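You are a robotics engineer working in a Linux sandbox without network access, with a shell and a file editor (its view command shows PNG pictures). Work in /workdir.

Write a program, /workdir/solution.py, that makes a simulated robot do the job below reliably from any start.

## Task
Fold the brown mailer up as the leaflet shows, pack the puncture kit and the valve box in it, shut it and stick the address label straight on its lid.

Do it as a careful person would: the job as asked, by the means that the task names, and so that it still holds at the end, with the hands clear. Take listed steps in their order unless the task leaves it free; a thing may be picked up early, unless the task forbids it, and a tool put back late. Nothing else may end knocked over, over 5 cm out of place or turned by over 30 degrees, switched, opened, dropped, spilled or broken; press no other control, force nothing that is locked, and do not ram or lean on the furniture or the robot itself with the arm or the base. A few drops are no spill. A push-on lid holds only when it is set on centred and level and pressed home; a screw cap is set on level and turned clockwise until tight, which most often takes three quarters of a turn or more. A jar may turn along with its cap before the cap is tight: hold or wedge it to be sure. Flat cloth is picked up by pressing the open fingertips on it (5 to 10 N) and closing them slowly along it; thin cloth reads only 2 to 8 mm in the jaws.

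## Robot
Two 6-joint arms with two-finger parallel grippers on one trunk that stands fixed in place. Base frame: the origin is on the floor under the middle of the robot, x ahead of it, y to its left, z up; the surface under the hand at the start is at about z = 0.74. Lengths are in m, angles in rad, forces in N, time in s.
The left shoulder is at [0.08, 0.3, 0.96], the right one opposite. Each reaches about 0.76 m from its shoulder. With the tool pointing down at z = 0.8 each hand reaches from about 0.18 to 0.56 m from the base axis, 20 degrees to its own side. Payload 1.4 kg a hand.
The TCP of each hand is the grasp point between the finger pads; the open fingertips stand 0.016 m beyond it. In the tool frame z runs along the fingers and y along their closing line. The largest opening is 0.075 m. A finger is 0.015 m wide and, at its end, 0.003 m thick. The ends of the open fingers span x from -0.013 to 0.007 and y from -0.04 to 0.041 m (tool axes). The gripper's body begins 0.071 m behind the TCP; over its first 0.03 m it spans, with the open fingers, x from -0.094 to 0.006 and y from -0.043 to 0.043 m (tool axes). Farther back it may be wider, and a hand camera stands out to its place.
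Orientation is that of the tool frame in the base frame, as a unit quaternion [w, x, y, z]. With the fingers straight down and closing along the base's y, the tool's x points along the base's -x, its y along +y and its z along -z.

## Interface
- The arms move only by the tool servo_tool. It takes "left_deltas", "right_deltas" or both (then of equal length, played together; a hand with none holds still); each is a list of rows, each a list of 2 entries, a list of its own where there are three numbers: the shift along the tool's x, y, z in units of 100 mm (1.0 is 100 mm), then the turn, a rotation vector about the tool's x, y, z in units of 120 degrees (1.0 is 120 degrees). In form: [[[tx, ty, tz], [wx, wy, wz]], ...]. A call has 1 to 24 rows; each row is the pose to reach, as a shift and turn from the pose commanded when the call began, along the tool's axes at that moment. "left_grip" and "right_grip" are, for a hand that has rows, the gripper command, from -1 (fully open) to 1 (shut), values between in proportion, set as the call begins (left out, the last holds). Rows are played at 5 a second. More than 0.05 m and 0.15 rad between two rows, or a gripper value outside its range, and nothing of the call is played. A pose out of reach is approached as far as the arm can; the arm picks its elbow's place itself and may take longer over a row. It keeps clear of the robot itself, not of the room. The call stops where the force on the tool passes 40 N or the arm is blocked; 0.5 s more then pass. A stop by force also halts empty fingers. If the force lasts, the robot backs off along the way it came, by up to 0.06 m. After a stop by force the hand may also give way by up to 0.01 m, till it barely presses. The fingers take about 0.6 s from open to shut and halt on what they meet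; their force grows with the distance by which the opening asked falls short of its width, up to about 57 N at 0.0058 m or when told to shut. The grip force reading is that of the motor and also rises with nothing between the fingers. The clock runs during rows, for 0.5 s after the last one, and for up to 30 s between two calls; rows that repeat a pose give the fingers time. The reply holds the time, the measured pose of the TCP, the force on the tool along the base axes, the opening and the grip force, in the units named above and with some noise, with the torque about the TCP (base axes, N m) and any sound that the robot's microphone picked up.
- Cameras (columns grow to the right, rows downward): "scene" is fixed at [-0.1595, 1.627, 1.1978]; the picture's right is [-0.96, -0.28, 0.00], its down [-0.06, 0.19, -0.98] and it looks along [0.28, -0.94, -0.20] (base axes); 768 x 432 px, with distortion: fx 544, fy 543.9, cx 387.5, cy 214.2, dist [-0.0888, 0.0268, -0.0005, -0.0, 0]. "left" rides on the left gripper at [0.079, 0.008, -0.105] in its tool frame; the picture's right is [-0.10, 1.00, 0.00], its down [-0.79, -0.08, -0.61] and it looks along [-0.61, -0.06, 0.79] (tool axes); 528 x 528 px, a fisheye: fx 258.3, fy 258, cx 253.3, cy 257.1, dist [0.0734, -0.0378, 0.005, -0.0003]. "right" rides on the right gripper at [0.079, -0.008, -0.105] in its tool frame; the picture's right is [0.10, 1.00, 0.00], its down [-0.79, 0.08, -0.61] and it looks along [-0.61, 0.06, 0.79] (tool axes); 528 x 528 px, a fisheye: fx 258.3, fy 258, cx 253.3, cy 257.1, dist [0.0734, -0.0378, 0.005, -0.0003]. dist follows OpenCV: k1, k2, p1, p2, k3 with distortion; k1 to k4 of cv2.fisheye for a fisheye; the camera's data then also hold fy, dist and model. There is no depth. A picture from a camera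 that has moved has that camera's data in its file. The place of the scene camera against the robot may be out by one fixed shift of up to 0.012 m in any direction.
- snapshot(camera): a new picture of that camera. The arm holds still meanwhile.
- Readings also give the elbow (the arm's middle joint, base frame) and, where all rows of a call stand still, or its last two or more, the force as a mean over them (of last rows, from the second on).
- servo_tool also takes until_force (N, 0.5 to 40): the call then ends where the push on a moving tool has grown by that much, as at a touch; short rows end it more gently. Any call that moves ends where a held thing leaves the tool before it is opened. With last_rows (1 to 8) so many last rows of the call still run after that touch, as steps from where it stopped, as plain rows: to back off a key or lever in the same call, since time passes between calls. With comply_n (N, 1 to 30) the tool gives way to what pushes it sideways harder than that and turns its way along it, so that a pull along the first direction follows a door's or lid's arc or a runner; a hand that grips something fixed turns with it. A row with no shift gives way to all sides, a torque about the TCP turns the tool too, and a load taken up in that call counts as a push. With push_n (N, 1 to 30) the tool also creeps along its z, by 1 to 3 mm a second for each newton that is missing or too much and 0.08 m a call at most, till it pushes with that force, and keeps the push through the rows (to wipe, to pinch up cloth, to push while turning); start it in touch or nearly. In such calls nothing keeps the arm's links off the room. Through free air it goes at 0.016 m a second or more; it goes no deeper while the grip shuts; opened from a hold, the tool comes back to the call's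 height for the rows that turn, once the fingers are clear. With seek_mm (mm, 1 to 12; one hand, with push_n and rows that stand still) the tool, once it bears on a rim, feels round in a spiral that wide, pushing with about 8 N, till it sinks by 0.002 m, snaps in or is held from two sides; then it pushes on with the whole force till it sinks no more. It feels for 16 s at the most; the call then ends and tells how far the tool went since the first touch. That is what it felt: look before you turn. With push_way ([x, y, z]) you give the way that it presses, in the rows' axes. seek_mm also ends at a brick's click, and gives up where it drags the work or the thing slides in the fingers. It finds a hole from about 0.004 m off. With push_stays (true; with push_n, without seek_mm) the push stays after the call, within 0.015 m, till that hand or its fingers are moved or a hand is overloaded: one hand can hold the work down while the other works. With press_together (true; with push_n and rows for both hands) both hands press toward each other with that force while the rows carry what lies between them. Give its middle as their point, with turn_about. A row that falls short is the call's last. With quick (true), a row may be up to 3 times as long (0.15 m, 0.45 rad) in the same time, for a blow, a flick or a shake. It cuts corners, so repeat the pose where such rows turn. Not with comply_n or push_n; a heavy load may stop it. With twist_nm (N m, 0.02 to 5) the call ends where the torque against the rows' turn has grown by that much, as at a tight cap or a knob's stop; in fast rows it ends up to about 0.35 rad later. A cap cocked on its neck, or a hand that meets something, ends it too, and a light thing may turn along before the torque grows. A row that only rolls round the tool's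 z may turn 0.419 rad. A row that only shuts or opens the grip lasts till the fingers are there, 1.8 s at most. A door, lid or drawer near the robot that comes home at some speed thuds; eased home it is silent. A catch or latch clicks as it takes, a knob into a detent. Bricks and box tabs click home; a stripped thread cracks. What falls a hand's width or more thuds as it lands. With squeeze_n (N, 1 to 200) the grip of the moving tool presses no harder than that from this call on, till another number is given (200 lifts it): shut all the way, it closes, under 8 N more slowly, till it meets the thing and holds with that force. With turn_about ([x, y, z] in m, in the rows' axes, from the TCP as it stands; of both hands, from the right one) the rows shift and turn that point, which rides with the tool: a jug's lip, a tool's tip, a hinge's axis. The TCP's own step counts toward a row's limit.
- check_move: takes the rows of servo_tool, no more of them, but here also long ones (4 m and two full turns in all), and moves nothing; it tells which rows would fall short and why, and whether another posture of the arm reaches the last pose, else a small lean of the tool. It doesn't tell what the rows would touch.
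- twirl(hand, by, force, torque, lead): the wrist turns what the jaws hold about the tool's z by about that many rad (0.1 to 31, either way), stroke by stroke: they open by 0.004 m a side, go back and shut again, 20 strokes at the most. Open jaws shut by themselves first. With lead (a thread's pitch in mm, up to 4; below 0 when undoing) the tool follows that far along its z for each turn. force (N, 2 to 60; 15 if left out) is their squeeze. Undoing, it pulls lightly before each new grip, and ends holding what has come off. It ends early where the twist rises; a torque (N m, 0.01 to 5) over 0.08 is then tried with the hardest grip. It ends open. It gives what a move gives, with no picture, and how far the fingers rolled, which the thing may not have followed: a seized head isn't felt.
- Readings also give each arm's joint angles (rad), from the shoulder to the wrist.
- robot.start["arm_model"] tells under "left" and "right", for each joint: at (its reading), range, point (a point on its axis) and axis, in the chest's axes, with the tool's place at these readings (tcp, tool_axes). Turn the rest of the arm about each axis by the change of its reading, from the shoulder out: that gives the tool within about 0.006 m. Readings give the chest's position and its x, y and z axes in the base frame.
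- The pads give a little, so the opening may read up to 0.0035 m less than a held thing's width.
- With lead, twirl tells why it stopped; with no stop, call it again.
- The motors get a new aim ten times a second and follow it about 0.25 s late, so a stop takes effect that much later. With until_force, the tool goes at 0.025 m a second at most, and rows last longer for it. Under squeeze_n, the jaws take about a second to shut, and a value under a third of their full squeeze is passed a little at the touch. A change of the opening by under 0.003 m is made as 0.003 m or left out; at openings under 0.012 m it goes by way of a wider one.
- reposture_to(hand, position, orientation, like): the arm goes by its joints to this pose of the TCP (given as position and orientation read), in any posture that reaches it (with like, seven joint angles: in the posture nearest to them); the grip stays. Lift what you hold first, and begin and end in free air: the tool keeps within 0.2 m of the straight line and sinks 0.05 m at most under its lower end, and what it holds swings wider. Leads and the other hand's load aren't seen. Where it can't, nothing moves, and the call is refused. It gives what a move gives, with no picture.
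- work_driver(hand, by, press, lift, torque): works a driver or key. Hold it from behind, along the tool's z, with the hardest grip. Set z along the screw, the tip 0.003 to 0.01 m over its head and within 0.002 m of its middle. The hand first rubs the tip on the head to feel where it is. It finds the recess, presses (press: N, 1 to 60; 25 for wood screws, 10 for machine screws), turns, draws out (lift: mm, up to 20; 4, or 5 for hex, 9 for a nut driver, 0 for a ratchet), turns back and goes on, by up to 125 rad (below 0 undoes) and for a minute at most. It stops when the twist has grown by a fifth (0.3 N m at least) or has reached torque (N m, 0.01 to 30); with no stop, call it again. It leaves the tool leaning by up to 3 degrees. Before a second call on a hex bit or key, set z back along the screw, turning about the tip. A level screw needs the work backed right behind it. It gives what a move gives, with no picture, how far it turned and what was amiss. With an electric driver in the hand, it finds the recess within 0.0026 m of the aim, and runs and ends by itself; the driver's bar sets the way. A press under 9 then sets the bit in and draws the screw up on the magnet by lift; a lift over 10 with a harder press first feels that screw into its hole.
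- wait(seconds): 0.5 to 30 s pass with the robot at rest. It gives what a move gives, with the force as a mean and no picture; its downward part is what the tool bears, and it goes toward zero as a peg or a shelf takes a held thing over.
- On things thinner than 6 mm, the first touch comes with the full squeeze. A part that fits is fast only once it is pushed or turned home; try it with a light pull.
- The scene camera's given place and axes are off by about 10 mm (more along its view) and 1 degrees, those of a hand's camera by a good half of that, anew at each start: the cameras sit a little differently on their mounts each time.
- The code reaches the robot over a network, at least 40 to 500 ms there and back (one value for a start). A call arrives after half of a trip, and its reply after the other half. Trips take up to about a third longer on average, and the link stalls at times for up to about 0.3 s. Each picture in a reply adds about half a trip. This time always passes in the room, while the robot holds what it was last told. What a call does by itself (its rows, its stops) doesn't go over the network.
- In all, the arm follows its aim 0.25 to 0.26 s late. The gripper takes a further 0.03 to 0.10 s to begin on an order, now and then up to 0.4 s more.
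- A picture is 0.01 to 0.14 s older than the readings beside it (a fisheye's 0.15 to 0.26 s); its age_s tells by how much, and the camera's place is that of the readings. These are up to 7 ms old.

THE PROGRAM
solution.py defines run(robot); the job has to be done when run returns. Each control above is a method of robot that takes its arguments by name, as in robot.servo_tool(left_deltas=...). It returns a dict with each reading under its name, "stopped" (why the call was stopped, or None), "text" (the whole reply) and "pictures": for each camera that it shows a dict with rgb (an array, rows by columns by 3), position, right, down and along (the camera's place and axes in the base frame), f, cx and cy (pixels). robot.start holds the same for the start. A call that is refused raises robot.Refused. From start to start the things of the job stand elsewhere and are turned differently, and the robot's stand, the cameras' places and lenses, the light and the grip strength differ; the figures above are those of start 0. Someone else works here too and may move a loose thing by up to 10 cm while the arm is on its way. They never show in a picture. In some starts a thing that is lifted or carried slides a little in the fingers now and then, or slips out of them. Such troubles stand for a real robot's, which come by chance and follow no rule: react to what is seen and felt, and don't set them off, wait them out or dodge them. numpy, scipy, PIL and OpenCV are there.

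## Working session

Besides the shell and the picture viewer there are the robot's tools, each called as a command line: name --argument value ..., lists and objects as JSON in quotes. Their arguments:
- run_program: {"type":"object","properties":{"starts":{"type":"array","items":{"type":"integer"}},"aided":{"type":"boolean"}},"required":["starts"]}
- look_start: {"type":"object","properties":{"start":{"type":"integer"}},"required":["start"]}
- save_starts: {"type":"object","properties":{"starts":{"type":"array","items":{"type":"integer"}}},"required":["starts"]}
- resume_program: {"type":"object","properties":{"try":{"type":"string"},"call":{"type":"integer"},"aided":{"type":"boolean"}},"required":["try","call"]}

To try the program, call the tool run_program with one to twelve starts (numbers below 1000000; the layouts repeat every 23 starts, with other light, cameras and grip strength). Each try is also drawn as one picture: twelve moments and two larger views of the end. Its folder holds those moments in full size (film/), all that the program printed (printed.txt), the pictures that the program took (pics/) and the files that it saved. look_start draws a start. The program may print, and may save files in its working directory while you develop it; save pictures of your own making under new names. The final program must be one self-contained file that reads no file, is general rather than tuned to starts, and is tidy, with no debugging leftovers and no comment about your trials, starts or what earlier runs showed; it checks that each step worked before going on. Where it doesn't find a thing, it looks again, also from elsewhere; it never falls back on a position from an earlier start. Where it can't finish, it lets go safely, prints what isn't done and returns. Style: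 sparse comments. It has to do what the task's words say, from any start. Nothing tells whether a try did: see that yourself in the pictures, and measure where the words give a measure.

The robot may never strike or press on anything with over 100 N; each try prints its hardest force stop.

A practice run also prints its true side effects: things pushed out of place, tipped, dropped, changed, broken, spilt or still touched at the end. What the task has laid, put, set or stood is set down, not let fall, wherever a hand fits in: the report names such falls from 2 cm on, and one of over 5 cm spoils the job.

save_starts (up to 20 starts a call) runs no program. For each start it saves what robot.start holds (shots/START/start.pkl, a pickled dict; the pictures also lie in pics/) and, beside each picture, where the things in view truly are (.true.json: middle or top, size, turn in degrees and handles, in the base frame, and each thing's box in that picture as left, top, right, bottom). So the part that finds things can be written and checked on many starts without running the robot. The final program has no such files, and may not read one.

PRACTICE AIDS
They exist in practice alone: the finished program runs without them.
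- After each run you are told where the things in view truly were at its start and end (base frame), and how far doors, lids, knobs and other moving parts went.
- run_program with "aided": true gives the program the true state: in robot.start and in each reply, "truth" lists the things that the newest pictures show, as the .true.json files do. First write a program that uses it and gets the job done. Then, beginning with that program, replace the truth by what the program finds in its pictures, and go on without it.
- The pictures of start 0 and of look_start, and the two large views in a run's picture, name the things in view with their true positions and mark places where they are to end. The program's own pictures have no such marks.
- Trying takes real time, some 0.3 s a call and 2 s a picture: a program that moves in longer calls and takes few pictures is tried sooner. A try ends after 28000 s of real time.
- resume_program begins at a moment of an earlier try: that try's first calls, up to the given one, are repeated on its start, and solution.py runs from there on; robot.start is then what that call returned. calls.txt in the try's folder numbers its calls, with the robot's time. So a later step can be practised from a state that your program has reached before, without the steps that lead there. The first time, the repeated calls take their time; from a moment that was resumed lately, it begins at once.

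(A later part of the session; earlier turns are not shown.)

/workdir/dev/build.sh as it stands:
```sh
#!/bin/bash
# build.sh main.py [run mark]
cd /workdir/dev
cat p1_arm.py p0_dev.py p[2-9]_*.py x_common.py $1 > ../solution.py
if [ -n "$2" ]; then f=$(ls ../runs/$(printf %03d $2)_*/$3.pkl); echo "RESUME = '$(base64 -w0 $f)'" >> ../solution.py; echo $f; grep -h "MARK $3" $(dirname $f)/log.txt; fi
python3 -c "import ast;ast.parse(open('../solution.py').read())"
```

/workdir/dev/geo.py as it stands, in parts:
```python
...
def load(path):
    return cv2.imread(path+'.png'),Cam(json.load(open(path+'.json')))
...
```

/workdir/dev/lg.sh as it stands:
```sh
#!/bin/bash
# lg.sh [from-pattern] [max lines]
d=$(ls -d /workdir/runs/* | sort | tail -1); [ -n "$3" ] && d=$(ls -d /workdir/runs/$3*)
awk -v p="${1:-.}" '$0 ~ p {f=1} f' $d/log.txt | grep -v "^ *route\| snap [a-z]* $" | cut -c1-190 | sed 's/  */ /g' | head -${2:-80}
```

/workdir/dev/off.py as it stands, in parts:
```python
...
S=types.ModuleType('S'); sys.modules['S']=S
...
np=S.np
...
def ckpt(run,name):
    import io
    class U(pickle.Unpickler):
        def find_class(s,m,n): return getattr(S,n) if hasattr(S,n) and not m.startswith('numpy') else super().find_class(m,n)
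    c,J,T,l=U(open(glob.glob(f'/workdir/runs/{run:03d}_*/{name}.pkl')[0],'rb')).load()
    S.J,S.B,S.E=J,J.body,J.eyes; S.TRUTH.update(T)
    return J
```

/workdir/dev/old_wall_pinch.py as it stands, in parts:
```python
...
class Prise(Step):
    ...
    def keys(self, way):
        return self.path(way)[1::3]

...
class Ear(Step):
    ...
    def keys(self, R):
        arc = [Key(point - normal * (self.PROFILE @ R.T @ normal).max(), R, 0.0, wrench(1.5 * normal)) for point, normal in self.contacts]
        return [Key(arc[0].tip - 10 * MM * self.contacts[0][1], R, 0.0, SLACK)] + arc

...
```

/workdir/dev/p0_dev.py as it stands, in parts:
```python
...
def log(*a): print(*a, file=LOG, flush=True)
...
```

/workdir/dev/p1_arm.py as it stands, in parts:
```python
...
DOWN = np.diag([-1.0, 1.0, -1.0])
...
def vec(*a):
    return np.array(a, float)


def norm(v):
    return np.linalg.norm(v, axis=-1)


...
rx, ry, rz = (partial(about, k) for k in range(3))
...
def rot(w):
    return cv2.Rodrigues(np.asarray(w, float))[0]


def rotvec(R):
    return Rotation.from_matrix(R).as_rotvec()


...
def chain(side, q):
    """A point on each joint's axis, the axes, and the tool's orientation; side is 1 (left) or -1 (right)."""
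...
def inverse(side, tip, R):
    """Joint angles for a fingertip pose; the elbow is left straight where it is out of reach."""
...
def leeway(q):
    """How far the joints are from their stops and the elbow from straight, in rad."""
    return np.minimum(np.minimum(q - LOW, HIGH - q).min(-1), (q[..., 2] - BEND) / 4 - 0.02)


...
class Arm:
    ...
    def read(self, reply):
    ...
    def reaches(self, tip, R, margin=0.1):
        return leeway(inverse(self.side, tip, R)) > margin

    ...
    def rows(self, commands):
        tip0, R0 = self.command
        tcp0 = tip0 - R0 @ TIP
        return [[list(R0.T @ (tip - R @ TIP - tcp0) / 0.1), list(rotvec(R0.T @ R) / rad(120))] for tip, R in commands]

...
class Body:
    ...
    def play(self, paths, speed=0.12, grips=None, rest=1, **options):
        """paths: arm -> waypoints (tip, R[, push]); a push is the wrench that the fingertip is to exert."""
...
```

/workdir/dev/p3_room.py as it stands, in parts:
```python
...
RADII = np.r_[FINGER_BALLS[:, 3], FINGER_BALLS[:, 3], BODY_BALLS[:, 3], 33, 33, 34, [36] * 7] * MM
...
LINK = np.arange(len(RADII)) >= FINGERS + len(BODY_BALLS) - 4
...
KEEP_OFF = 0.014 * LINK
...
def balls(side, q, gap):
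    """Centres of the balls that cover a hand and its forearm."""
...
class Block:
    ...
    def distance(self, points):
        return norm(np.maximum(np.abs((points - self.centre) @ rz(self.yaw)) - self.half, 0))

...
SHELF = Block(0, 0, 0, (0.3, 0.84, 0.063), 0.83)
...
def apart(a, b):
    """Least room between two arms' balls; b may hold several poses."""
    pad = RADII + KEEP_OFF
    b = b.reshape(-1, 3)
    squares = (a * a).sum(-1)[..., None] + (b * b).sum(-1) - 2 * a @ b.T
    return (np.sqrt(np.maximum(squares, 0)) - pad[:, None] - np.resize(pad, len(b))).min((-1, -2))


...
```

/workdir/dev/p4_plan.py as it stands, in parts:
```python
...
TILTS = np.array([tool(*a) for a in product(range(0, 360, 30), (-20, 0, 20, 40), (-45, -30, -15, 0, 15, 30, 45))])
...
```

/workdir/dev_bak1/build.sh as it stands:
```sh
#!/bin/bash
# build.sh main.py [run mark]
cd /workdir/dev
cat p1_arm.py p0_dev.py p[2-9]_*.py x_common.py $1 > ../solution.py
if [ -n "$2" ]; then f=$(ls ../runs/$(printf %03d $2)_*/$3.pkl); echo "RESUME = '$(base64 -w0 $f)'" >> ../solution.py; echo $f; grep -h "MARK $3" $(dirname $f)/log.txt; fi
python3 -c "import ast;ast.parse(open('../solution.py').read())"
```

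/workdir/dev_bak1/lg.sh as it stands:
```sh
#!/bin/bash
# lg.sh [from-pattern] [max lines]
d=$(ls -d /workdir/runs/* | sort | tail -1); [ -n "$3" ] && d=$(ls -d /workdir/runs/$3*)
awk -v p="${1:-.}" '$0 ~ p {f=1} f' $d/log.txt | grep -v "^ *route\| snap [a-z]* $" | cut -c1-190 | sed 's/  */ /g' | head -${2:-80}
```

resume_program --try "runs/037_start13" --call 116 --aided true

```text
start 13: the program crashed; ended at 253 s after 7 calls; force stops 0; side effects: spares box is still touched; picture: runs/038_start13/film.png
truly, at the start (base frame, m): brown mailer middle [0.39, -0.017, 0.741], turned -42.0 degrees; puncture kit middle [0.247, 0.293, 0.748], turned 168.0 degrees; brown mailer inside top [0.393, -0.014, 0.743], turned -42.0 degrees; valve box middle [0.396, 0.38, 0.748], turned 95.0 degrees; address label middle [0.316, -0.325, 0.815], turned -114.0 degrees; brown mailer front wall middle [0.331, -0.083, 0.741], turned to 0.0 degrees (shut 90.0, open 0.0); brown mailer right front ear middle [0.412, -0.154, 0.741], turned to -0.0 degrees (shut 90.0, open 0.0); brown mailer left front ear middle [0.252, -0.012, 0.741], turned to -0.0 degrees (shut 90.0, open 0.0); brown mailer left back ear middle [0.368, 0.12, 0.741], turned to 0.0 degrees (shut 90.0, open 0.0); brown mailer left lid wing middle [0.44, 0.177, 0.741], turned to 0.0 degrees (shut 90.0, open 0.0); brown mailer left inner wall middle [0.261, 0.097, 0.741], turned to 0.0 degrees (shut 90.0, open 0.0); brown mailer right outer wall middle [0.473, -0.091, 0.741], turned to 0.0 degrees (shut 90.0, open 0.0); brown mailer left wall top middle [0.284, 0.077, 0.741], turned to 0.0 degrees (shut 90.0, open 0.0); brown mailer left outer wall middle [0.307, 0.057, 0.741], turned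 to 0.0 degrees (shut 90.0, open 0.0); brown mailer right wall top middle [0.496, -0.111, 0.741], turned to 0.0 degrees (shut 90.0, open 0.0); label feeder middle [0.34, -0.335, 0.777], turned -114.0 degrees
truly, at the end (base frame, m): brown mailer middle [0.384, -0.022, 0.741], turned -40.0 degrees; puncture kit middle [0.247, 0.293, 0.748], turned 168.0 degrees; brown mailer inside top [0.387, -0.019, 0.743], turned -40.0 degrees; valve box middle [0.396, 0.38, 0.748], turned 95.0 degrees; address label middle [0.316, -0.325, 0.815], turned -114.0 degrees; brown mailer right outer wall middle [0.469, -0.093, 0.742], turned to 0.0 degrees (shut 90.0, open 0.0); brown mailer front wall middle [0.343, -0.071, 0.769], turned to 84.3 degrees (shut 90.0, open 0.0); brown mailer right front ear middle [0.423, -0.142, 0.767], turned to -7.1 degrees (shut 90.0, open 0.0); brown mailer right back ear middle [0.509, -0.04, 0.767], turned to -0.7 degrees (shut 90.0, open 0.0); brown mailer right wall top middle [0.493, -0.113, 0.742], turned to 0.2 degrees (shut 90.0, open 0.0); brown mailer back wall middle [0.427, 0.029, 0.769], turned to 79.5 degrees (shut 90.0, open 0.0); brown mailer left front ear middle [0.259, -0.005, 0.767], turned to -7.1 degrees (shut 90.0, open 0.0); brown mailer right inner wall middle [0.516, -0.132, 0.742], turned to -0.0 degrees (shut 90.0, open 0.0); brown mailer right lid wing middle [0.508, -0.018, 0.856], turned to 0.0 degrees (shut 90.0, open 0.0); brown mailer lid middle [0.437, 0.041, 0.855], turned to 1.0 degrees (shut 90.0, open 0.0); brown mailer left outer wall middle [0.299, 0.049, 0.742], turned to 0.0 degrees (shut 90.0, open 0.0)
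truly, parts that move: brown mailer front wall turns from 90 (shut) to 0 (open) degrees: 0 at the start, 0 to 84.4 on the way, 84.3 at the end; brown mailer right front ear turns from 90 (shut) to 0 (open) degrees: -0 at the start, -7.1 to -0 on the way, -7.1 at the end; brown mailer left front ear turns from 90 (shut) to 0 (open) degrees: -0 at the start, -7.1 to -0 on the way, -7.1 at the end; brown mailer left back ear turns from 90 (shut) to 0 (open) degrees: 0 at the start, -6.4 to 0.1 on the way, -0.7 at the end; brown mailer left lid wing turns from 90 (shut) to 0 (open) degrees: 0 at the start, -0.3 to 3.7 on the way, -0.3 at the end; brown mailer left inner wall turns from 90 (shut) to 0 (open) degrees: 0 at the start, 0 to 0 on the way, -0 at the end; brown mailer right outer wall turns from 90 (shut) to 0 (open) degrees: 0 at the start, 0 to 2 on the way, 0 at the end; brown mailer left wall top turns from 90 (shut) to 0 (open) degrees: 0 at the start, 0 to 0 on the way, -0 at the end
Traceback (most recent call last):
  File "solution.py", line 1550, in run
    try: main()
         ~~~~^^
  File "solution.py", line 1565, in main
    J.perform(make()); J.n += 1; mark(name)
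    ~~~~~~~~~^^^^^^^^
  File "solution.py", line 1474, in perform
    step.do(self, plan.arm, plan.way)
    ~~~~~~~^^^^^^^^^^^^^^^^^^^^^^^^^^
  File "solution.py", line 1283, in do
    job.approach(arm, outside)
    ~~~~~~~~~~~~^^^^^^^^^^^^^^
  File "solution.py", line 1395, in approach
    self.room.go(arm, *placed(key, self.state), key.gap)
    ~~~~~~~~~~~~^^^^^^^^^^^^^^^^^^^^^^^^^^^^^^^^^^^^^^^^
  File "solution.py", line 852, in go
    self.body.play({arm: list(zip(*forward(arm.side, way)))}, speed, {arm: 1 - 2 * gap / WIDE})
    ~~~~~~~~~~~~~~^^^^^^^^^^^^^^^^^^^^^^^^^^^^^^^^^^^^^^^^^^^^^^^^^^^^^^^^^^^^^^^^^^^^^^^^^^^^^
  File "solution.py", line 291, in play
    return self.send(commands, **options)
           ~~~~~~~~~^^^^^^^^^^^^^^^^^^^^^
  File "solution.py", line 306, in send
    raise Snag(self.reply["stopped"] or "out of reach")
<run_path>.Snag: out of reach
```

```bash
cd /workdir/dev; ./lg.sh . 200 | grep "PLAN\|=\|SYNC\|!!\|MARK" | cut -c1-150
```

```text
PLAN front_ear_l 17.6 left -60/-20/-15 -60/-20/0 -60/0/0 -30/20/0 -30/40/0 -30/40/0 -30/40/0 -30/40/0 seat [45. 0. 3.] (60, 0, 45)
121 r [41.6 3.7 7.9] e [-3.4 3.7 4.9] F [ 0. -2. 12.] g 0.0/41 w[0.7 1.7 0.1] mailer=(384, -22, 741, -40, 0)
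 !! None ['left hand out of reach, approached as far as the arm can: row 7 (row 7: the arm would meet the other arm; short by 0.012 m and 0.087 rad)']
```

```bash
cd /workdir/dev; ls ../runs | tail -3; cat ../runs/038_start13/log.txt | cut -c1-220
```

```text
036_start13
037_start13
038_start13
PLAN front_ear_l 17.6 left -60/-20/-15 -60/-20/0 -60/0/0 -30/20/0 -30/40/0 -30/40/0 -30/40/0 -30/40/0 seat [45.  0.  3.] (60, 0, 45)
   route [0, 24, 1] cost 0.18 tight [13.9  5.9]
117 r [44.7  1.  15.5] e [-0.3  1.   2.5] F [ 0. -0.  2.] g 0.0/41  
118 r [43.9 -0.4 11.2] e [-1.1 -0.4 -1.8] F [-2. -3.  1.] g 0.0/41  
119 snap right 
  fit 182 off [-5.4  3.8] 1.3 {}
120 r [44.1  1.5 11.6] e [-0.9  1.5 -1.4] F [-2. -3.  1.] g 0.0/42  
121 r [41.6  3.7  7.9] e [-3.4  3.7  4.9] F [ 0. -2. 12.] g 0.0/41 w[0.7 1.7 0.1] mailer=(384, -22, 741, -40, 0)
   route [0, 15, 1] cost 1.43 tight [127.1  11. ]
122 l [-148.3  -62.3  156.8] e [-32.7  26.7 131.2] F [-1.  1.  0.] g 0.0/44 w[-17.5 -43.8  43.2] 
123 l [-114.2  -90.9   99.4] e [ 1.5 -2.  73.8] F [-3.  2. -0.] g 0.0/45 w[ -5.9 -20.8  17.1] 
   !! None ['left hand out of reach, approached as far as the arm can: row 7 (row 7: the arm would meet the other arm; short by 0.012 m and 0.087 rad)']
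```

View /workdir/runs/038_start13/film.png

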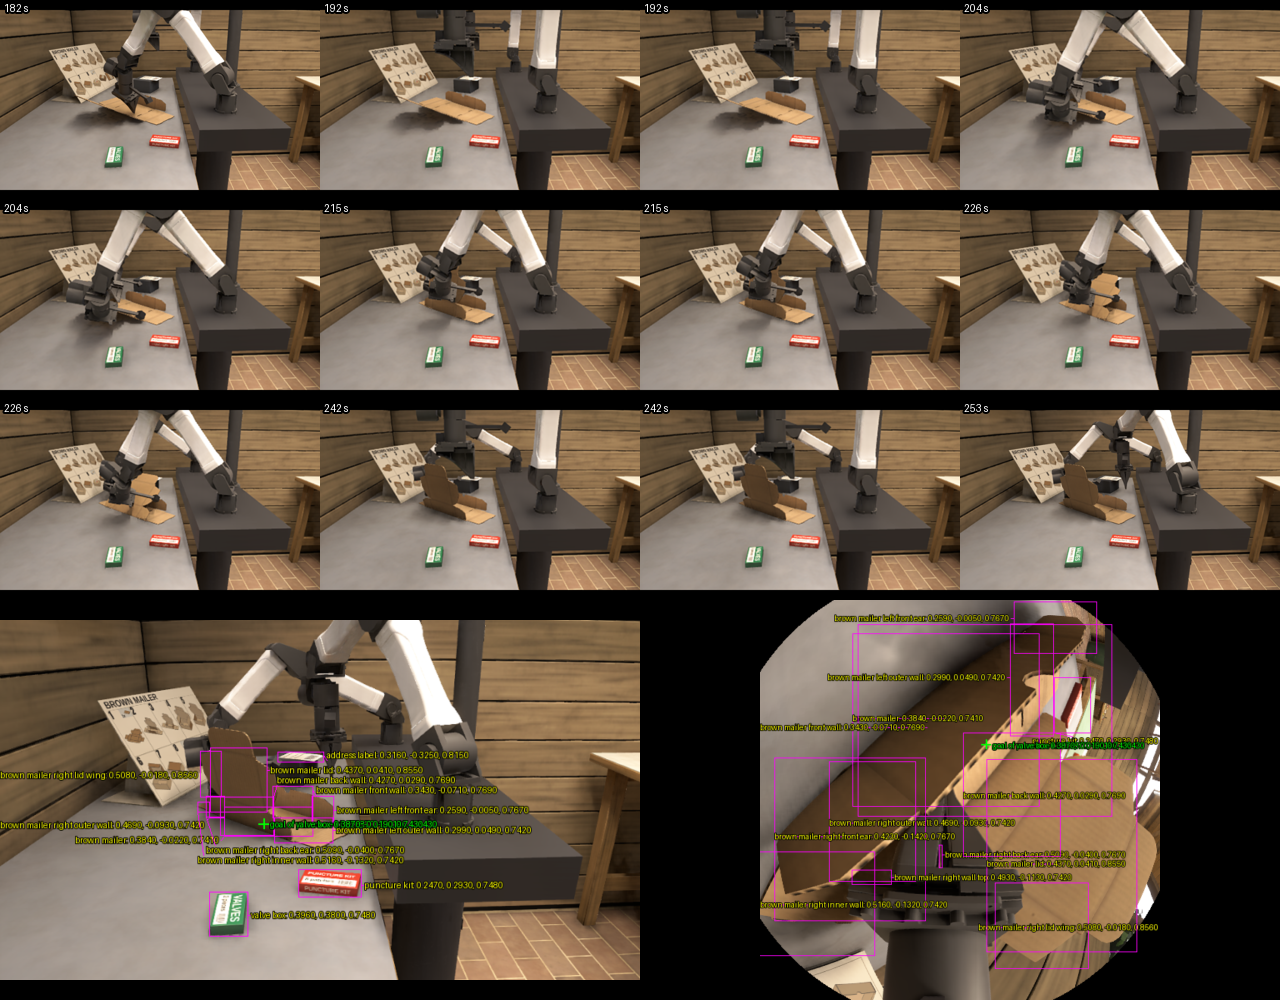

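```bash
cd /workdir/dev; cat fitcol.py | head -60; cat > /workdir/tmp/t2.py <<'E'
exec(open('/workdir/dev/off.py').read())
J=ckpt(37,'back')
REC=pickle.load(open('/workdir/runs/038_start13/rec.pkl','rb'))
r=[x for x in REC if x[1]=='right'][-1]; l=[x for x in REC if x[1]=='left'][-1]
np.set_printoptions(precision=3,suppress=True,linewidth=200)
print(r[2],r[3],l[2],l[3])
for nl,ql in (('cmd',l[2]),('meas',l[3])):
  for nr,qr in (('cmd',r[2]),('meas',r[3])):
    a=S.balls(1,ql,0.); b=S.balls(-1,qr,0.)
    pad=S.RADII+S.KEEP_OFF
    d=S.norm(a[:,None]-b[None])-pad[:,None]-pad[None]; i=np.unravel_index(d.argmin(),d.shape); print(nl,nr,d.min()*1e3,i,a[i[0]],b[i[1]])
print(len(S.RADII),S.FINGERS)
E
python3 /workdir/tmp/t2.py
```

```text
exec(open('p1_arm.py').read())
import pickle,re
np.set_printoptions(precision=1,suppress=True,linewidth=200)
D=pickle.load(open('../runs/016_start6/probe.pkl','rb'))
def parts(side,tip,R,gap):
    q=inverse(side,tip,R); pts,ax=joint_axes(side,q)
    out={}
    def T(l): a=np.array(l,float); return np.c_[tip+a[:,:3]@R.T*MM,a[:,3]*MM]
    f=[]
    for s in (1,-1):
        for x,y,z,r in ((0,2,-4,4),(0,3,-15,6),(-10,3,-22,6),(-2,6,-32,8),(-20,5,-36,7),(-4,10,-50,10),(-22,9,-52,9),(-40,6,-50,8),(-6,13,-72,13),(-30,13,-72,13),(-55,10,-70,11),(-72,8,-72,9),(-87,6,-76,7)):
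            f.append((x,s*(gap/2+y),z,r))
    out['finger']=T(f)
    out['body']=T([(x,y,-102,15) for x in (-79,-56,-32,-9) for y in (-28,0,28)])
    out['cyl']=T([(-44,0,z,29) for z in (-135,-160,-185)])
    out['cam']=T([(91,side*8,-135,17),(60,side*8,-137,8),(30,side*8,-139,8),(0,side*8,-141,8)])
    w=pts[4]; A=-side*ax[4]
    out['motor']=np.array([[*(w+A*d),0.033] for d in (0.045,0.062)])
    out['j4']=np.array([[*pts[3],0.036],[*(pts[3]+w)/2,0.034]])
    out['fore']=np.array([[*(pts[3]+(pts[2]-pts[3])*t),0.035] for t in np.linspace(.1,1,10)])
    return out
def dist(a,b): return (norm(a[:,None,:3]-b[None,:,:3])-a[:,None,3]-b[None,:,3]).min()
def shelf(a):
    d=np.maximum(np.abs(a[:,:3]-[0,0,0.8615])-[0.15,0.42,0.0315],0); return (norm(d)-a[:,3]).min()
res={}
for grip,mode,p0,p1,RL,pR,RR,r in D:
    t=r['text']; gap=0 if grip>0 else 75
    m=re.match(r"left hand would fall short: row 3 \(row 3: (.*?); short by ([\d.]+) m and ([\d.]+)",t)
    if 'every row' in t: p=p1; why='free'
    elif m and 'right hand' not in t: p=p1+unit(p0-p1)*float(m.group(2)); why=m.group(1)[-10:]
    else: continue
    a=parts(1,p,RL,gap); b=parts(-1,pR,RR,gap)
    if mode==0: d,k=min((shelf(a[k]),k) for k in a)
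    else: d,k=min((dist(a[k],b[l]),'-'.join(sorted((k,l)))) for k in a for l in b)
    res.setdefault((why,k,grip),[]).append(d*1e3)
for k in sorted(res): print(k,np.sort(res[k]).round().astype(int)[:14 if k[0]!='free' else 5])
print()
allp={}
for grip,mode,p0,p1,RL,pR,RR,r in D:
    t=r['text']; gap=0 if grip>0 else 75
    m=re.match(r"left hand would fall short: row 3 \(row 3: (.*?); short by ([\d.]+) m and ([\d.]+)",t)
    if 'every row' in t: p=p1; why='free'
    elif m and 'right hand' not in t: p=p1+unit(p0-p1)*float(m.group(2)); why='stop'
    else: continue
    a=parts(1,p,RL,gap); b=parts(-1,pR,RR,gap)
    if mode==0:
        for k in a: allp.setdefault(('shelf',k,why),[]).append(shelf(a[k])*1e3)
    else:
        for k in a:
            for l in b: allp.setdefault((*sorted((k,l)),why),[]).append(dist(a[k],b[l])*1e3)
for k in sorted(allp):
    v=np.sort(allp[k]).round().astype(int)
    if v[0]<50: print(k,v[:12])
[ 0.329  1.197  1.259  0.769  0.912 -0.013] [0.322 1.127 1.232 0.832 0.796 0.019] [ 1.166  1.145  1.     1.381  1.537 -0.735] [ 1.131  0.623  1.499  1.014  1.536 -0.456]
cmd cmd 5.132179118098129 (np.int64(48), np.int64(54)) [ 0.256 -0.158  0.986] [ 0.311 -0.214  1.056]
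cmd meas 15.939854233096435 (np.int64(48), np.int64(53)) [ 0.256 -0.158  0.986] [ 0.339 -0.207  1.051]
meas cmd 60.14520350137223 (np.int64(47), np.int64(54)) [ 0.236 -0.075  1.06 ] [ 0.311 -0.214  1.056]
meas meas 60.88688727194477 (np.int64(48), np.int64(54)) [ 0.236 -0.075  1.097] [ 0.305 -0.218  1.073]
55 26
```

```bash
cd /workdir/dev; grep -l probe.pkl *.py; cat $(grep -l "probe.pkl" e*.py | head -1); cat > /workdir/tmp/t2.py <<'E'
exec(open('/workdir/dev/off.py').read())
REC=pickle.load(open('/workdir/runs/038_start13/rec.pkl','rb'))
r=[x for x in REC if x[1]=='right'][-1]; l=[x for x in REC if x[1]=='left'][-1]
np.set_printoptions(precision=3,suppress=True,linewidth=200)
print(S.chain(1,l[3])[0]); print(S.chain(-1,r[2])[0]); print(S.balls(1,l[3],0.)[38:48]); print(S.balls(-1,r[2],0.)[38:48])
E
python3 /workdir/tmp/t2.py; tail -3 ../runs/038_start13/calls.txt; python3 -c "
import pickle;d=pickle.load(open('/workdir/shots/13/start.pkl','rb'));print(d['arm_model']['left']); print(d.keys())"
```

```text
e8.py
fitcol.py
def main():
    L,R=B.left,B.right
    rng=np.random.default_rng(0); out=[]
    for grip in (1,-1):
        B.play({L:[(vec(0.3,0.3,0.95),DOWN)],R:[(vec(0.3,-0.3,0.95),DOWN)]},grips={L:grip,R:grip})
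        for n in range(170):
            while True:
                mode=n%4
                RL=tool(rng.uniform(-140,70),rng.uniform(-10,35),0); RL=rx(rad(-rng.uniform(-5,40)))@RL
                RR=tool(rng.uniform(-70,140),rng.uniform(-10,35),0); RR=rx(rad(rng.uniform(-5,40)))@RR
                pR=vec(rng.uniform(.3,.42),rng.uniform(-.08,0),rng.uniform(.80,.86))
                p1=pR+vec(rng.uniform(-.07,.07),-0.02,rng.uniform(-.05,.05)); p0=p1+vec(0,.3,0)
                if mode==0:
                    pR,RR=R.command; RL=ry(rad(-rng.uniform(-10,45)))@RL; p1=vec(.16,rng.uniform(0,.25),rng.uniform(.745,.82)); p0=p1+vec(.24,0,0)
                if L.reaches(p0,RL) and L.reaches(p1,RL) and R.reaches(pR,RR): break
            r=B.robot.check_move(left_deltas=L.rows([(p0,RL),(p0,RL),(p1,RL)]),right_deltas=R.rows([R.command,(pR,RR),(pR,RR)]))
            out.append((grip,mode,p0,p1,RL,pR,RR,{k:v for k,v in r.items() if k!='pictures'}))
            if n<8: log(r['text'],list(r))
    pickle.dump(out,open('probe.pkl','wb'))
[[ 0.06   0.3    0.96 ]
 [ 0.069  0.282  0.96 ]
 [ 0.134  0.143  1.174]
 [ 0.236 -0.075  1.097]
 [ 0.236 -0.075  1.023]
 [ 0.236 -0.075  1.023]]
[[ 0.06  -0.3    0.96 ]
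 [ 0.079 -0.294  0.96 ]
 [ 0.311 -0.214  1.056]
 [ 0.502 -0.149  0.905]
 [ 0.496 -0.151  0.831]
 [ 0.496 -0.151  0.831]]
[[ 0.236 -0.032  0.981]
 [ 0.236 -0.002  0.978]
 [ 0.237  0.028  0.976]
 [ 0.237  0.059  0.973]
 [ 0.235 -0.076  0.976]
 [ 0.236 -0.076  1.001]
 [ 0.236 -0.075  1.026]
 [ 0.217 -0.034  1.023]
 [ 0.21  -0.019  1.023]
 [ 0.236 -0.075  1.06 ]]
[[ 0.444 -0.142  0.802]
 [ 0.415 -0.151  0.802]
 [ 0.387 -0.16   0.803]
 [ 0.357 -0.169  0.804]
 [ 0.484 -0.124  0.794]
 [ 0.49  -0.138  0.813]
 [ 0.497 -0.152  0.833]
 [ 0.454 -0.165  0.835]
 [ 0.438 -0.171  0.836]
 [ 0.499 -0.15   0.868]]
121 246.9 s servo_tool
122 250.9 s servo_tool
123 252.9 s servo_tool
{'at': [0.21537, 0.14102, 0.0, 1.76959, 1.2226, 1.57568, 0.21415], 'range': [[-2.58309, 3.01942], [-1.53589, 2.05949], [0.0, 0.0], [0.03491, 3.05433], [-1.53589, 1.53589], [0.03491, 3.10669], [-2.05949, 2.05949]], 'point': [[0.06, 0.3, -0.0409], [0.0795, 0.2957, 0.0], [0.0795, 0.2957, 0.0], [0.1158, 0.2878, 0.2614], [0.361, 0.2342, 0.2363], [0.4002, 0.2256, 0.1626], [0.3619, 0.2342, 0.127]], 'axis': [[0.0, 0.0, -1.0], [0.2136, 0.9769, 0.0], [0.0, 0.0, 0.0], [0.2136, 0.9769, 0.0], [0.2136, 0.9769, 0.0], [0.9769, -0.2136, 0.0084], [-0.0092, -0.0031, 1.0]], 'slides': [False, False, False, False, False, False, False], 'tcp': [0.3191, 0.2346, -0.0044], 'tool_axes': [[-1.0, 0.0012, -0.0092], [0.0011, 1.0, 0.0031], [0.0092, 0.0031, -1.0]]}
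dict_keys(['stopped', 'text', 'time_s', 'left_position', 'left_orientation', 'left_force', 'left_torque', 'left_finger_gap', 'left_grasp_force', 'left_joint angles', 'left_elbow', 'right_position', 'right_orientation', 'right_force', 'right_torque', 'right_finger_gap', 'right_grasp_force', 'right_joint angles', 'right_elbow', 'chest position', 'chest axes', 'pictures', 'arm_model'])
```

```bash
cd /workdir/dev; cat > e16.py <<'E'
def main():
    L,R=B.left,B.right
    rng=np.random.default_rng(1); out=[]
    B.play({L:[(vec(0.27,0.34,0.95),DOWN)],R:[(vec(0.27,-0.34,0.95),DOWN)]},grips={L:1,R:1})
    def sample(arm):
        while True:
            Rt=rz(rng.uniform(0,6.3))@TILTS[rng.integers(len(TILTS))]; p=vec(rng.uniform(.22,.52),rng.uniform(-.15,.15),rng.uniform(.76,.88))
            if not arm.reaches(p,Rt,0.12): continue
            t=np.linspace(0,1,25); p0,R0=arm.command; w=rotvec(R0.T@Rt)
            q=inverse(arm.side,p0+t[:,None]*(p-p0),np.array([R0@rot(k*w) for k in t]))
            c=balls(arm.side,q,0.0)
            if leeway(q).min()>0.1 and (SHELF.distance(c)-RADII).min()>0.025: return p,Rt,c
    for n in range(520):
        while True:
            pR,RR,cR=sample(R); pL,RL,cL=sample(L)
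            if apart(cR,cL[0]).min()<0.08: continue
            pad=RADII+KEEP_OFF; d=norm(cL[-1][:,None]-cR[-1][None])-pad[:,None]-pad
            i,j=np.unravel_index(d.argmin(),d.shape)
            if -0.03<d.min()<0.07 and (LINK[i] or LINK[j]) and apart(cL,cR[-1]).argmin()>20: break
        r=B.robot.check_move(left_deltas=L.rows([L.command,L.command,(pL,RL)]),right_deltas=R.rows([R.command,(pR,RR),(pR,RR)]))
        out.append((L.command,pL,RL,pR,RR,r['text']))
        if n<8: log(r['text'])
    pickle.dump(out,open('probe.pkl','wb'))
E
./build.sh e16.py
```

```text
(no output)
```

run_program --starts '[13]' --aided true

```text
start 13: the program ran to its end; ended at 38 s after 521 calls; force stops 0; side effects: none; picture: runs/039_start13/film.png
truly, at the start (base frame, m): brown mailer middle [0.39, -0.017, 0.741], turned -42.0 degrees; puncture kit middle [0.247, 0.293, 0.748], turned 168.0 degrees; brown mailer inside top [0.393, -0.014, 0.743], turned -42.0 degrees; valve box middle [0.396, 0.38, 0.748], turned 95.0 degrees; address label middle [0.316, -0.325, 0.815], turned -114.0 degrees; brown mailer front wall middle [0.331, -0.083, 0.741], turned to 0.0 degrees (shut 90.0, open 0.0); brown mailer right front ear middle [0.412, -0.154, 0.741], turned to -0.0 degrees (shut 90.0, open 0.0); brown mailer left front ear middle [0.252, -0.012, 0.741], turned to -0.0 degrees (shut 90.0, open 0.0); brown mailer left back ear middle [0.368, 0.12, 0.741], turned to 0.0 degrees (shut 90.0, open 0.0); brown mailer left lid wing middle [0.44, 0.177, 0.741], turned to 0.0 degrees (shut 90.0, open 0.0); brown mailer left inner wall middle [0.261, 0.097, 0.741], turned to 0.0 degrees (shut 90.0, open 0.0); brown mailer right outer wall middle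 [0.473, -0.091, 0.741], turned to 0.0 degrees (shut 90.0, open 0.0); brown mailer left wall top middle [0.284, 0.077, 0.741], turned to 0.0 degrees (shut 90.0, open 0.0); brown mailer left outer wall middle [0.307, 0.057, 0.741], turned to 0.0 degrees (shut 90.0, open 0.0); brown mailer right wall top middle [0.496, -0.111, 0.741], turned to 0.0 degrees (shut 90.0, open 0.0); label feeder middle [0.34, -0.335, 0.777], turned -114.0 degrees
truly, at the end (base frame, m): brown mailer middle [0.39, -0.017, 0.741], turned -42.0 degrees; puncture kit middle [0.247, 0.293, 0.748], turned 168.0 degrees; brown mailer inside top [0.393, -0.014, 0.743], turned -42.0 degrees; valve box middle [0.396, 0.38, 0.748], turned 95.0 degrees; address label middle [0.316, -0.325, 0.815], turned -114.0 degrees; label feeder middle [0.34, -0.335, 0.777], turned -114.0 degrees; brown mailer left lid wing middle [0.44, 0.177, 0.741], turned to 0.0 degrees (shut 90.0, open 0.0); brown mailer right front ear middle [0.412, -0.154, 0.741], turned to -0.0 degrees (shut 90.0, open 0.0); brown mailer left back ear middle [0.368, 0.12, 0.741], turned to 0.0 degrees (shut 90.0, open 0.0); brown mailer left inner wall middle [0.261, 0.097, 0.741], turned to 0.0 degrees (shut 90.0, open 0.0); brown mailer left wall top middle [0.284, 0.077, 0.741], turned to 0.0 degrees (shut 90.0, open 0.0); brown mailer front wall middle [0.331, -0.083, 0.741], turned to 0.0 degrees (shut 90.0, open 0.0); brown mailer left outer wall middle [0.307, 0.057, 0.741], turned to 0.0 degrees (shut 90.0, open 0.0); brown mailer right outer wall middle [0.473, -0.091, 0.741], turned to 0.0 degrees (shut 90.0, open 0.0); brown mailer right wall top middle [0.496, -0.111, 0.741], turned to 0.0 degrees (shut 90.0, open 0.0);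 brown mailer right inner wall middle [0.519, -0.131, 0.741], turned to 0.0 degrees (shut 90.0, open 0.0)
truly, parts that move: brown mailer front wall turns from 90 (shut) to 0 (open) degrees: 0 at the start, 0 to 0 on the way, 0 at the end; brown mailer right front ear turns from 90 (shut) to 0 (open) degrees: -0 at the start, -0 to -0 on the way, -0 at the end; brown mailer left front ear turns from 90 (shut) to 0 (open) degrees: -0 at the start, -0 to -0 on the way, -0 at the end; brown mailer left back ear turns from 90 (shut) to 0 (open) degrees: 0 at the start, 0 to 0 on the way, 0 at the end; brown mailer left lid wing turns from 90 (shut) to 0 (open) degrees: 0 at the start, 0 to 0 on the way, 0 at the end; brown mailer left inner wall turns from 90 (shut) to 0 (open) degrees: 0 at the start, 0 to 0 on the way, 0 at the end; brown mailer right outer wall turns from 90 (shut) to 0 (open) degrees: 0 at the start, 0 to 0 on the way, 0 at the end; brown mailer left wall top turns from 90 (shut) to 0 (open) degrees: 0 at the start, 0 to 0 on the way, 0 at the end
```

```bash
cd /workdir/dev; head -12 ../runs/039_start13/log.txt | cut -c1-250; cat > /workdir/tmp/t3.py <<'E'
exec(open('/workdir/dev/off.py').read())
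import re,collections
D=pickle.load(open('/workdir/runs/039_start13/probe.pkl','rb'))
names=['finger']*26+['body']*12+['cam']*4+['cyl']*3+['motor']*2+['j4']*2+['fore']*6+['upper']*6
def allb(side,tip,R):
    q=S.inverse(side,tip,R); pts=S.chain(side,q)[0]
    return np.vstack([S.balls(side,q,0.),pts[2]+(pts[1]-pts[2])*np.linspace(0,1,7)[1:,None]])
RAD=np.r_[S.RADII,[0.036]*6]
data=[]; cnt=collections.Counter()
for (p0,R0),pL,RL,pR,RR,t in D:
    m=re.match(r"left hand would fall short: row 3 \(row 3: (.*?); short by ([\d.]+) m and ([\d.]+)",t)
    if 'every row' in t: f=1; why='free'
    elif m and 'right hand' not in t:
        why=m.group(1); f=1-float(m.group(2))/S.norm((pL-RL@S.TIP)-(p0-R0@S.TIP))
    else: cnt[t[:60]]+=1; continue
    cnt[why]+=1
    R=R0@S.rot(f*S.rotvec(R0.T@RL)); p=(1-f)*(p0-R0@S.TIP)+f*(pL-RL@S.TIP)+R@S.TIP
    a,b=allb(1,p,R),allb(-1,pR,RR)
    data.append((why,S.norm(a[:,None]-b[None])-RAD[:,None]-RAD,p,R,pR,RR))
print(cnt)
res={}
for why,d,*_ in data:
    i,j=np.unravel_index(d.argmin(),d.shape); res.setdefault((why[-9:],*sorted((names[i],names[j]))),[]).append(d.min()*1e3)
for k in sorted(res,key=lambda k:k[1:]+k[:1]):
    v=np.sort(res[k]).round().astype(int); print(k,len(v),v[:6] if k[0]=='free' else v)
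pickle.dump(data,open('col.pkl','wb'))
E
python3 /workdir/tmp/t3.py
```

```text
1 l [268.5 339.7 209.9] e [-1.5 -0.3 -0.1] F [ 1. -0.  2.] g 0.0/45  
1 r [ 267.8 -340.1  209.3] e [-2.2 -0.1 -0.7] F [ 1. -0. -0.] g 0.0/45  mailer=(390, -17, 741, -42, 0) kit=(247, 293, 748, 168, 0) box=(396, 380, 748, 95, 0) label=(316, -325, 815, -114, 0)
every row is in reach
every row is in reach
every row is in reach
every row is in reach
left hand would fall short: row 3 (row 3: the arm would meet the other arm; short by 0.022 m and 0.105 rad; another posture of the arm reaches the last pose)
every row is in reach
every row is in reach
every row is in reach
Counter({'free': 335, 'the arm would meet the other arm': 185})
('free', 'body', 'body') 20 [-24 -20 -20  32  37  38]
('other arm', 'body', 'body') 31 [-23 -23 -19 -11  -7  -6  -6  -2   1   3   7  14  14  26  28  29  34  34  36  39  39  43  45  48  49  52  52  55  62  66 103]
('free', 'body', 'cam') 102 [-21 -17 -16 -15 -14 -14]
('other arm', 'body', 'cam') 14 [-26 -14   4   6  10  16  16  19  24  26  31  34  43  51]
('free', 'body', 'cyl') 4 [30 40 63 79]
('other arm', 'body', 'cyl') 16 [11 15 24 33 37 40 49 51 53 56 62 62 64 68 72 73]
('free', 'body', 'finger') 23 [-19 -17 -14 -10   0   3]
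('other arm', 'body', 'finger') 41 [-21 -12 -10  -9  -4  -3  -2   3   8  14  14  15  19  20  29  30  30  31  32  34  34  36  36  37  44  46  49  51  51  52  52  53  54  57  57  58  58  59  64  67  69]
('free', 'body', 'fore') 1 [57]
('other arm', 'body', 'fore') 5 [12 36 54 70 87]
('free', 'body', 'j4') 13 [21 30 35 41 47 54]
('other arm', 'body', 'j4') 22 [15 16 17 18 20 22 23 40 41 44 46 49 51 53 55 56 58 61 66 67 68 75]
('free', 'body', 'motor') 13 [11 23 27 47 48 55]
('other arm', 'body', 'motor') 4 [ 3 27 45 56]
('other arm', 'body', 'upper') 1 [64]
('free', 'cam', 'cam') 32 [-12  -8  -3   0   2   4]
('other arm', 'cam', 'cam') 2 [ 2 14]
('free', 'cam', 'cyl') 11 [ 1 12 18 33 40 41]
('other arm', 'cam', 'cyl') 7 [-19   1  42  46  50  54  58]
('free', 'cam', 'finger') 69 [-15 -15 -14 -13 -12 -12]
('other arm', 'cam', 'finger') 14 [-19 -19  -3  -1   1   1   2   4   6   6   7  19  31  56]
('free', 'cam', 'fore') 2 [29 64]
('free', 'cam', 'j4') 14 [13 23 54 56 58 60]
('other arm', 'cam', 'j4') 3 [-2 10 20]
('free', 'cam', 'motor') 3 [ 5 41 60]
('other arm', 'cam', 'motor') 3 [32 44 56]
('free', 'cyl', 'finger') 2 [27 60]
('other arm', 'cyl', 'finger') 5 [15 17 23 39 75]
('other arm', 'cyl', 'j4') 1 [42]
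('free', 'finger', 'finger') 11 [-20 -10   3   4  10  10]
('other arm', 'finger', 'finger') 3 [ 6 46 57]
('free', 'finger', 'j4') 4 [38 58 71 76]
('other arm', 'finger', 'j4') 3 [19 19 43]
('free', 'finger', 'motor') 2 [53 54]
('free', 'fore', 'j4') 5 [38 46 61 78 83]
('other arm', 'fore', 'j4') 5 [25 41 41 51 67]
('free', 'j4', 'j4') 3 [54 54 88]
('other arm', 'j4', 'j4') 3 [51 55 63]
('other arm', 'j4', 'motor') 1 [32]
('free', 'j4', 'upper') 1 [86]
('other arm', 'j4', 'upper') 1 [61]
```

```bash
cd /workdir/dev; cat > /workdir/tmp/t4.py <<'E'
exec(open('/workdir/dev/off.py').read())
data=pickle.load(open('col.pkl','rb'))
def segs(side,tip,R):
    q=S.inverse(side,tip,R); p=S.chain(side,q)[0]; t=np.linspace(0,1,12)[:,None]
    tcp=tip-R@S.TIP
    return {n:a+t*(b-a) for n,(a,b) in dict(upper=(p[1],p[2]),fore=(p[2],p[3]),j4=(p[3],p[4]),cyl=(p[4],p[4]+R[:,2]*0.06),body=(p[4]+R[:,2]*0.06,p[4]+R[:,2]*0.1),fing=(tcp-R[:,2]*0.07,tcp)).items()}
F={}
for why,d,p,R,pR,RR in data:
    a,b=segs(1,p,R),segs(-1,pR,RR)
    for k in a:
        for l in b: F.setdefault((k,l),[]).append(S.norm(a[k][:,None]-b[l][None]).min()*1e3)
stop=np.array([x[0]!='free' for x in data])
for k,v in F.items():
    v=np.array(v)
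    if v.min()<200: print(k,'free',np.sort(v[~stop])[:5].round().astype(int),'stop',np.sort(v[stop])[:14].round().astype(int))
E
python3 /workdir/tmp/t4.py
```

```text
('upper', 'fore') free [110 155 159 173 193] stop [138 207 255 260 266 271 273 273 274 276 279 283 283 289]
('upper', 'j4') free [110 155 159 173 189] stop [135 207 255 260 266 271 273 273 274 276 279 282 283 283]
('upper', 'cyl') free [156 189 195 196 209] stop [143 255 267 278 278 280 281 282 282 286 289 292 294 295]
('upper', 'body') free [203 204 205 226 228] stop [177 261 266 277 284 302 304 308 312 313 314 315 316 317]
('fore', 'upper') free [114 120 120 143 157] stop [127 133 142 169 187 194 194 198 200 201 202 202 209 212]
('fore', 'fore') free [ 86  87  90 108 116] stop [ 98 104 113 113 119 122 123 124 126 126 127 128 135 136]
('fore', 'j4') free [108 116 123 125 126] stop [ 99 116 119 123 124 126 126 126 127 128 134 134 135 136]
('fore', 'cyl') free [108 117 126 126 127] stop [107 116 127 131 131 133 135 140 142 143 144 144 144 146]
('fore', 'body') free [106 110 110 126 127] stop [110 115 126 128 132 134 143 150 152 152 152 153 156 157]
('fore', 'fing') free [106 128 143 144 144] stop [120 138 141 147 158 159 161 162 162 162 162 164 167 174]
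('j4', 'upper') free [114 120 120 143 157] stop [127 132 142 147 180 186 187 188 190 191 194 198 199 202]
('j4', 'fore') free [ 86  87  90 122 124] stop [ 98 108 113 113 114 119 122 122 123 123 125 126 126 127]
('j4', 'j4') free [123 124 125 127 131] stop [108 114 116 119 119 121 122 123 123 125 125 125 126 126]
('j4', 'cyl') free [ 98 108 111 112 113] stop [104 109 111 112 113 114 114 115 116 116 116 117 117 118]
('j4', 'body') free [ 83  99 101 102 103] stop [ 96  97 101 101 102 102 103 104 111 112 112 114 115 116]
('j4', 'fing') free [ 77  98 105 110 115] stop [ 85  89  97 107 107 107 111 116 116 118 121 123 124 124]
('cyl', 'upper') free [133 161 167 170 177] stop [139 143 158 178 182 186 188 190 191 192 204 220 226 226]
('cyl', 'fore') free [120 128 130 132 136] stop [108 112 114 117 118 118 119 120 120 120 120 121 121 121]
('cyl', 'j4') free [ 98 107 113 115 118] stop [ 94 102 108 108 110 111 111 112 113 113 114 114 116 116]
('cyl', 'cyl') free [60 65 83 84 90] stop [ 77  82  88  94  99  99 100 100 101 102 103 103 103 104]
('cyl', 'body') free [57 57 58 58 75] stop [50 73 73 85 90 92 92 93 94 96 96 96 97 98]
('cyl', 'fing') free [42 54 71 75 77] stop [44 48 66 81 85 85 90 92 93 94 95 95 95 96]
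('body', 'upper') free [179 195 196 205 206] stop [146 159 178 197 198 202 203 207 222 226 239 242 243 258]
('body', 'fore') free [117 126 128 134 138] stop [101 102 105 108 111 113 114 115 116 116 117 117 117 119]
('body', 'j4') free [ 96 100 105 107 107] stop [ 82  83  90  93  96  96  96  97  97 100 100 101 102 103]
('body', 'cyl') free [42 51 61 62 75] stop [71 71 73 82 83 85 88 90 93 93 93 95 95 96]
('body', 'body') free [22 26 51 51 53] stop [36 51 61 72 77 81 84 86 87 88 88 89 90 93]
('body', 'fing') free [22 35 47 52 53] stop [41 42 49 56 64 65 67 67 67 74 83 87 87 88]
('fing', 'upper') free [216 225 227 229 250] stop [198 213 216 226 231 233 234 245 249 251 254 260 263 268]
('fing', 'fore') free [107 127 139 140 143] stop [ 89  98 116 123 126 127 130 135 138 139 140 143 144 145]
('fing', 'j4') free [ 79  91  94 104 106] stop [ 60  79  87  88  89 102 103 105 107 110 110 111 112 113]
('fing', 'cyl') free [56 59 60 65 67] stop [52 60 69 69 70 74 79 80 82 84 85 89 90 90]
('fing', 'body') free [20 35 45 47 54] stop [49 50 52 52 55 63 66 69 69 70 72 76 77 78]
('fing', 'fing') free [ 4  6 19 26 26] stop [15 17 38 46 48 57 57 58 60 64 65 66 66 70]
```

```bash
cd /workdir/dev; cat e15.py > e17.py; cat >> e17.py <<'E'
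main0 = main
def main():
    try: main0()
    except Snag as e: log("SNAG", e)
    L, R = B.left, B.right
    log(B.reply["text"])
    for arm in (L, R):
        tip, Rt = arm.command
        for k in range(3):
            for s in (1, -1):
                d = np.eye(3)[k] * s
                r = B.robot.check_move(**{arm.name + "_deltas": arm.rows([(tip + d * 0.005 * i, Rt) for i in range(1, 24)])})
                log(arm.name, d, r["text"][:200])
    tip, Rt = L.command
    for k in range(3):
        for s in (1, -1):
            d = np.eye(3)[k] * s
            r = B.robot.check_move(left_deltas=L.rows([(tip, rot(d * 0.02 * i) @ Rt) for i in range(1, 24)]))
            log("turn", d, r["text"][:200])
E
./build.sh e17.py 37 back >/dev/null
```

```text
(no output)
```

resume_program --try "runs/037_start13" --call 116 --aided true

```text
start 13: the program ran to its end; ended at 255 s after 25 calls; force stops 0; side effects: spares box is still touched; picture: runs/040_start13/film.png
truly, at the start (base frame, m): brown mailer middle [0.39, -0.017, 0.741], turned -42.0 degrees; puncture kit middle [0.247, 0.293, 0.748], turned 168.0 degrees; brown mailer inside top [0.393, -0.014, 0.743], turned -42.0 degrees; valve box middle [0.396, 0.38, 0.748], turned 95.0 degrees; address label middle [0.316, -0.325, 0.815], turned -114.0 degrees; brown mailer front wall middle [0.331, -0.083, 0.741], turned to 0.0 degrees (shut 90.0, open 0.0); brown mailer right front ear middle [0.412, -0.154, 0.741], turned to -0.0 degrees (shut 90.0, open 0.0); brown mailer left front ear middle [0.252, -0.012, 0.741], turned to -0.0 degrees (shut 90.0, open 0.0); brown mailer left back ear middle [0.368, 0.12, 0.741], turned to 0.0 degrees (shut 90.0, open 0.0); brown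 mailer left lid wing middle [0.44, 0.177, 0.741], turned to 0.0 degrees (shut 90.0, open 0.0); brown mailer left inner wall middle [0.261, 0.097, 0.741], turned to 0.0 degrees (shut 90.0, open 0.0); brown mailer right outer wall middle [0.473, -0.091, 0.741], turned to 0.0 degrees (shut 90.0, open 0.0); brown mailer left wall top middle [0.284, 0.077, 0.741], turned to 0.0 degrees (shut 90.0, open 0.0); brown mailer left outer wall middle [0.307, 0.057, 0.741], turned to 0.0 degrees (shut 90.0, open 0.0); brown mailer right wall top middle [0.496, -0.111, 0.741], turned to 0.0 degrees (shut 90.0, open 0.0); label feeder middle [0.34, -0.335, 0.777], turned -114.0 degrees
truly, at the end (base frame, m): brown mailer middle [0.384, -0.022, 0.741], turned -40.0 degrees; puncture kit middle [0.247, 0.293, 0.748], turned 168.0 degrees; brown mailer inside top [0.387, -0.019, 0.743], turned -40.0 degrees; valve box middle [0.396, 0.38, 0.748], turned 95.0 degrees; address label middle [0.316, -0.325, 0.815], turned -114.0 degrees; brown mailer right outer wall middle [0.469, -0.093, 0.742], turned to 0.0 degrees (shut 90.0, open 0.0); brown mailer front wall middle [0.343, -0.071, 0.769], turned to 84.3 degrees (shut 90.0, open 0.0); brown mailer right front ear middle [0.423, -0.142, 0.767], turned to -7.1 degrees (shut 90.0, open 0.0); brown mailer right back ear middle [0.509, -0.04, 0.767], turned to -0.7 degrees (shut 90.0, open 0.0); brown mailer right wall top middle [0.493, -0.113, 0.742], turned to 0.2 degrees (shut 90.0, open 0.0); brown mailer back wall middle [0.427, 0.029, 0.769], turned to 79.6 degrees (shut 90.0, open 0.0); brown mailer left front ear middle [0.259, -0.005, 0.767], turned to -7.1 degrees (shut 90.0, open 0.0); brown mailer right inner wall middle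 [0.516, -0.133, 0.742], turned to -0.0 degrees (shut 90.0, open 0.0); brown mailer right lid wing middle [0.507, -0.019, 0.856], turned to 0.0 degrees (shut 90.0, open 0.0); brown mailer lid middle [0.437, 0.04, 0.855], turned to 1.0 degrees (shut 90.0, open 0.0); brown mailer left outer wall middle [0.299, 0.049, 0.742], turned to 0.0 degrees (shut 90.0, open 0.0)
truly, parts that move: brown mailer front wall turns from 90 (shut) to 0 (open) degrees: 0 at the start, 0 to 84.3 on the way, 84.3 at the end; brown mailer right front ear turns from 90 (shut) to 0 (open) degrees: -0 at the start, -7.1 to -0 on the way, -7.1 at the end; brown mailer left front ear turns from 90 (shut) to 0 (open) degrees: -0 at the start, -7.1 to -0 on the way, -7.1 at the end; brown mailer left back ear turns from 90 (shut) to 0 (open) degrees: 0 at the start, 0 to 0 on the way, 0 at the end; brown mailer left lid wing turns from 90 (shut) to 0 (open) degrees: 0 at the start, -0.3 to 0 on the way, -0.3 at the end; brown mailer left inner wall turns from 90 (shut) to 0 (open) degrees: 0 at the start, 0 to 0 on the way, 0 at the end; brown mailer right outer wall turns from 90 (shut) to 0 (open) degrees: 0 at the start, 0 to 0 on the way, 0 at the end; brown mailer left wall top turns from 90 (shut) to 0 (open) degrees: 0 at the start, 0 to 0 on the way, 0 at the end
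```

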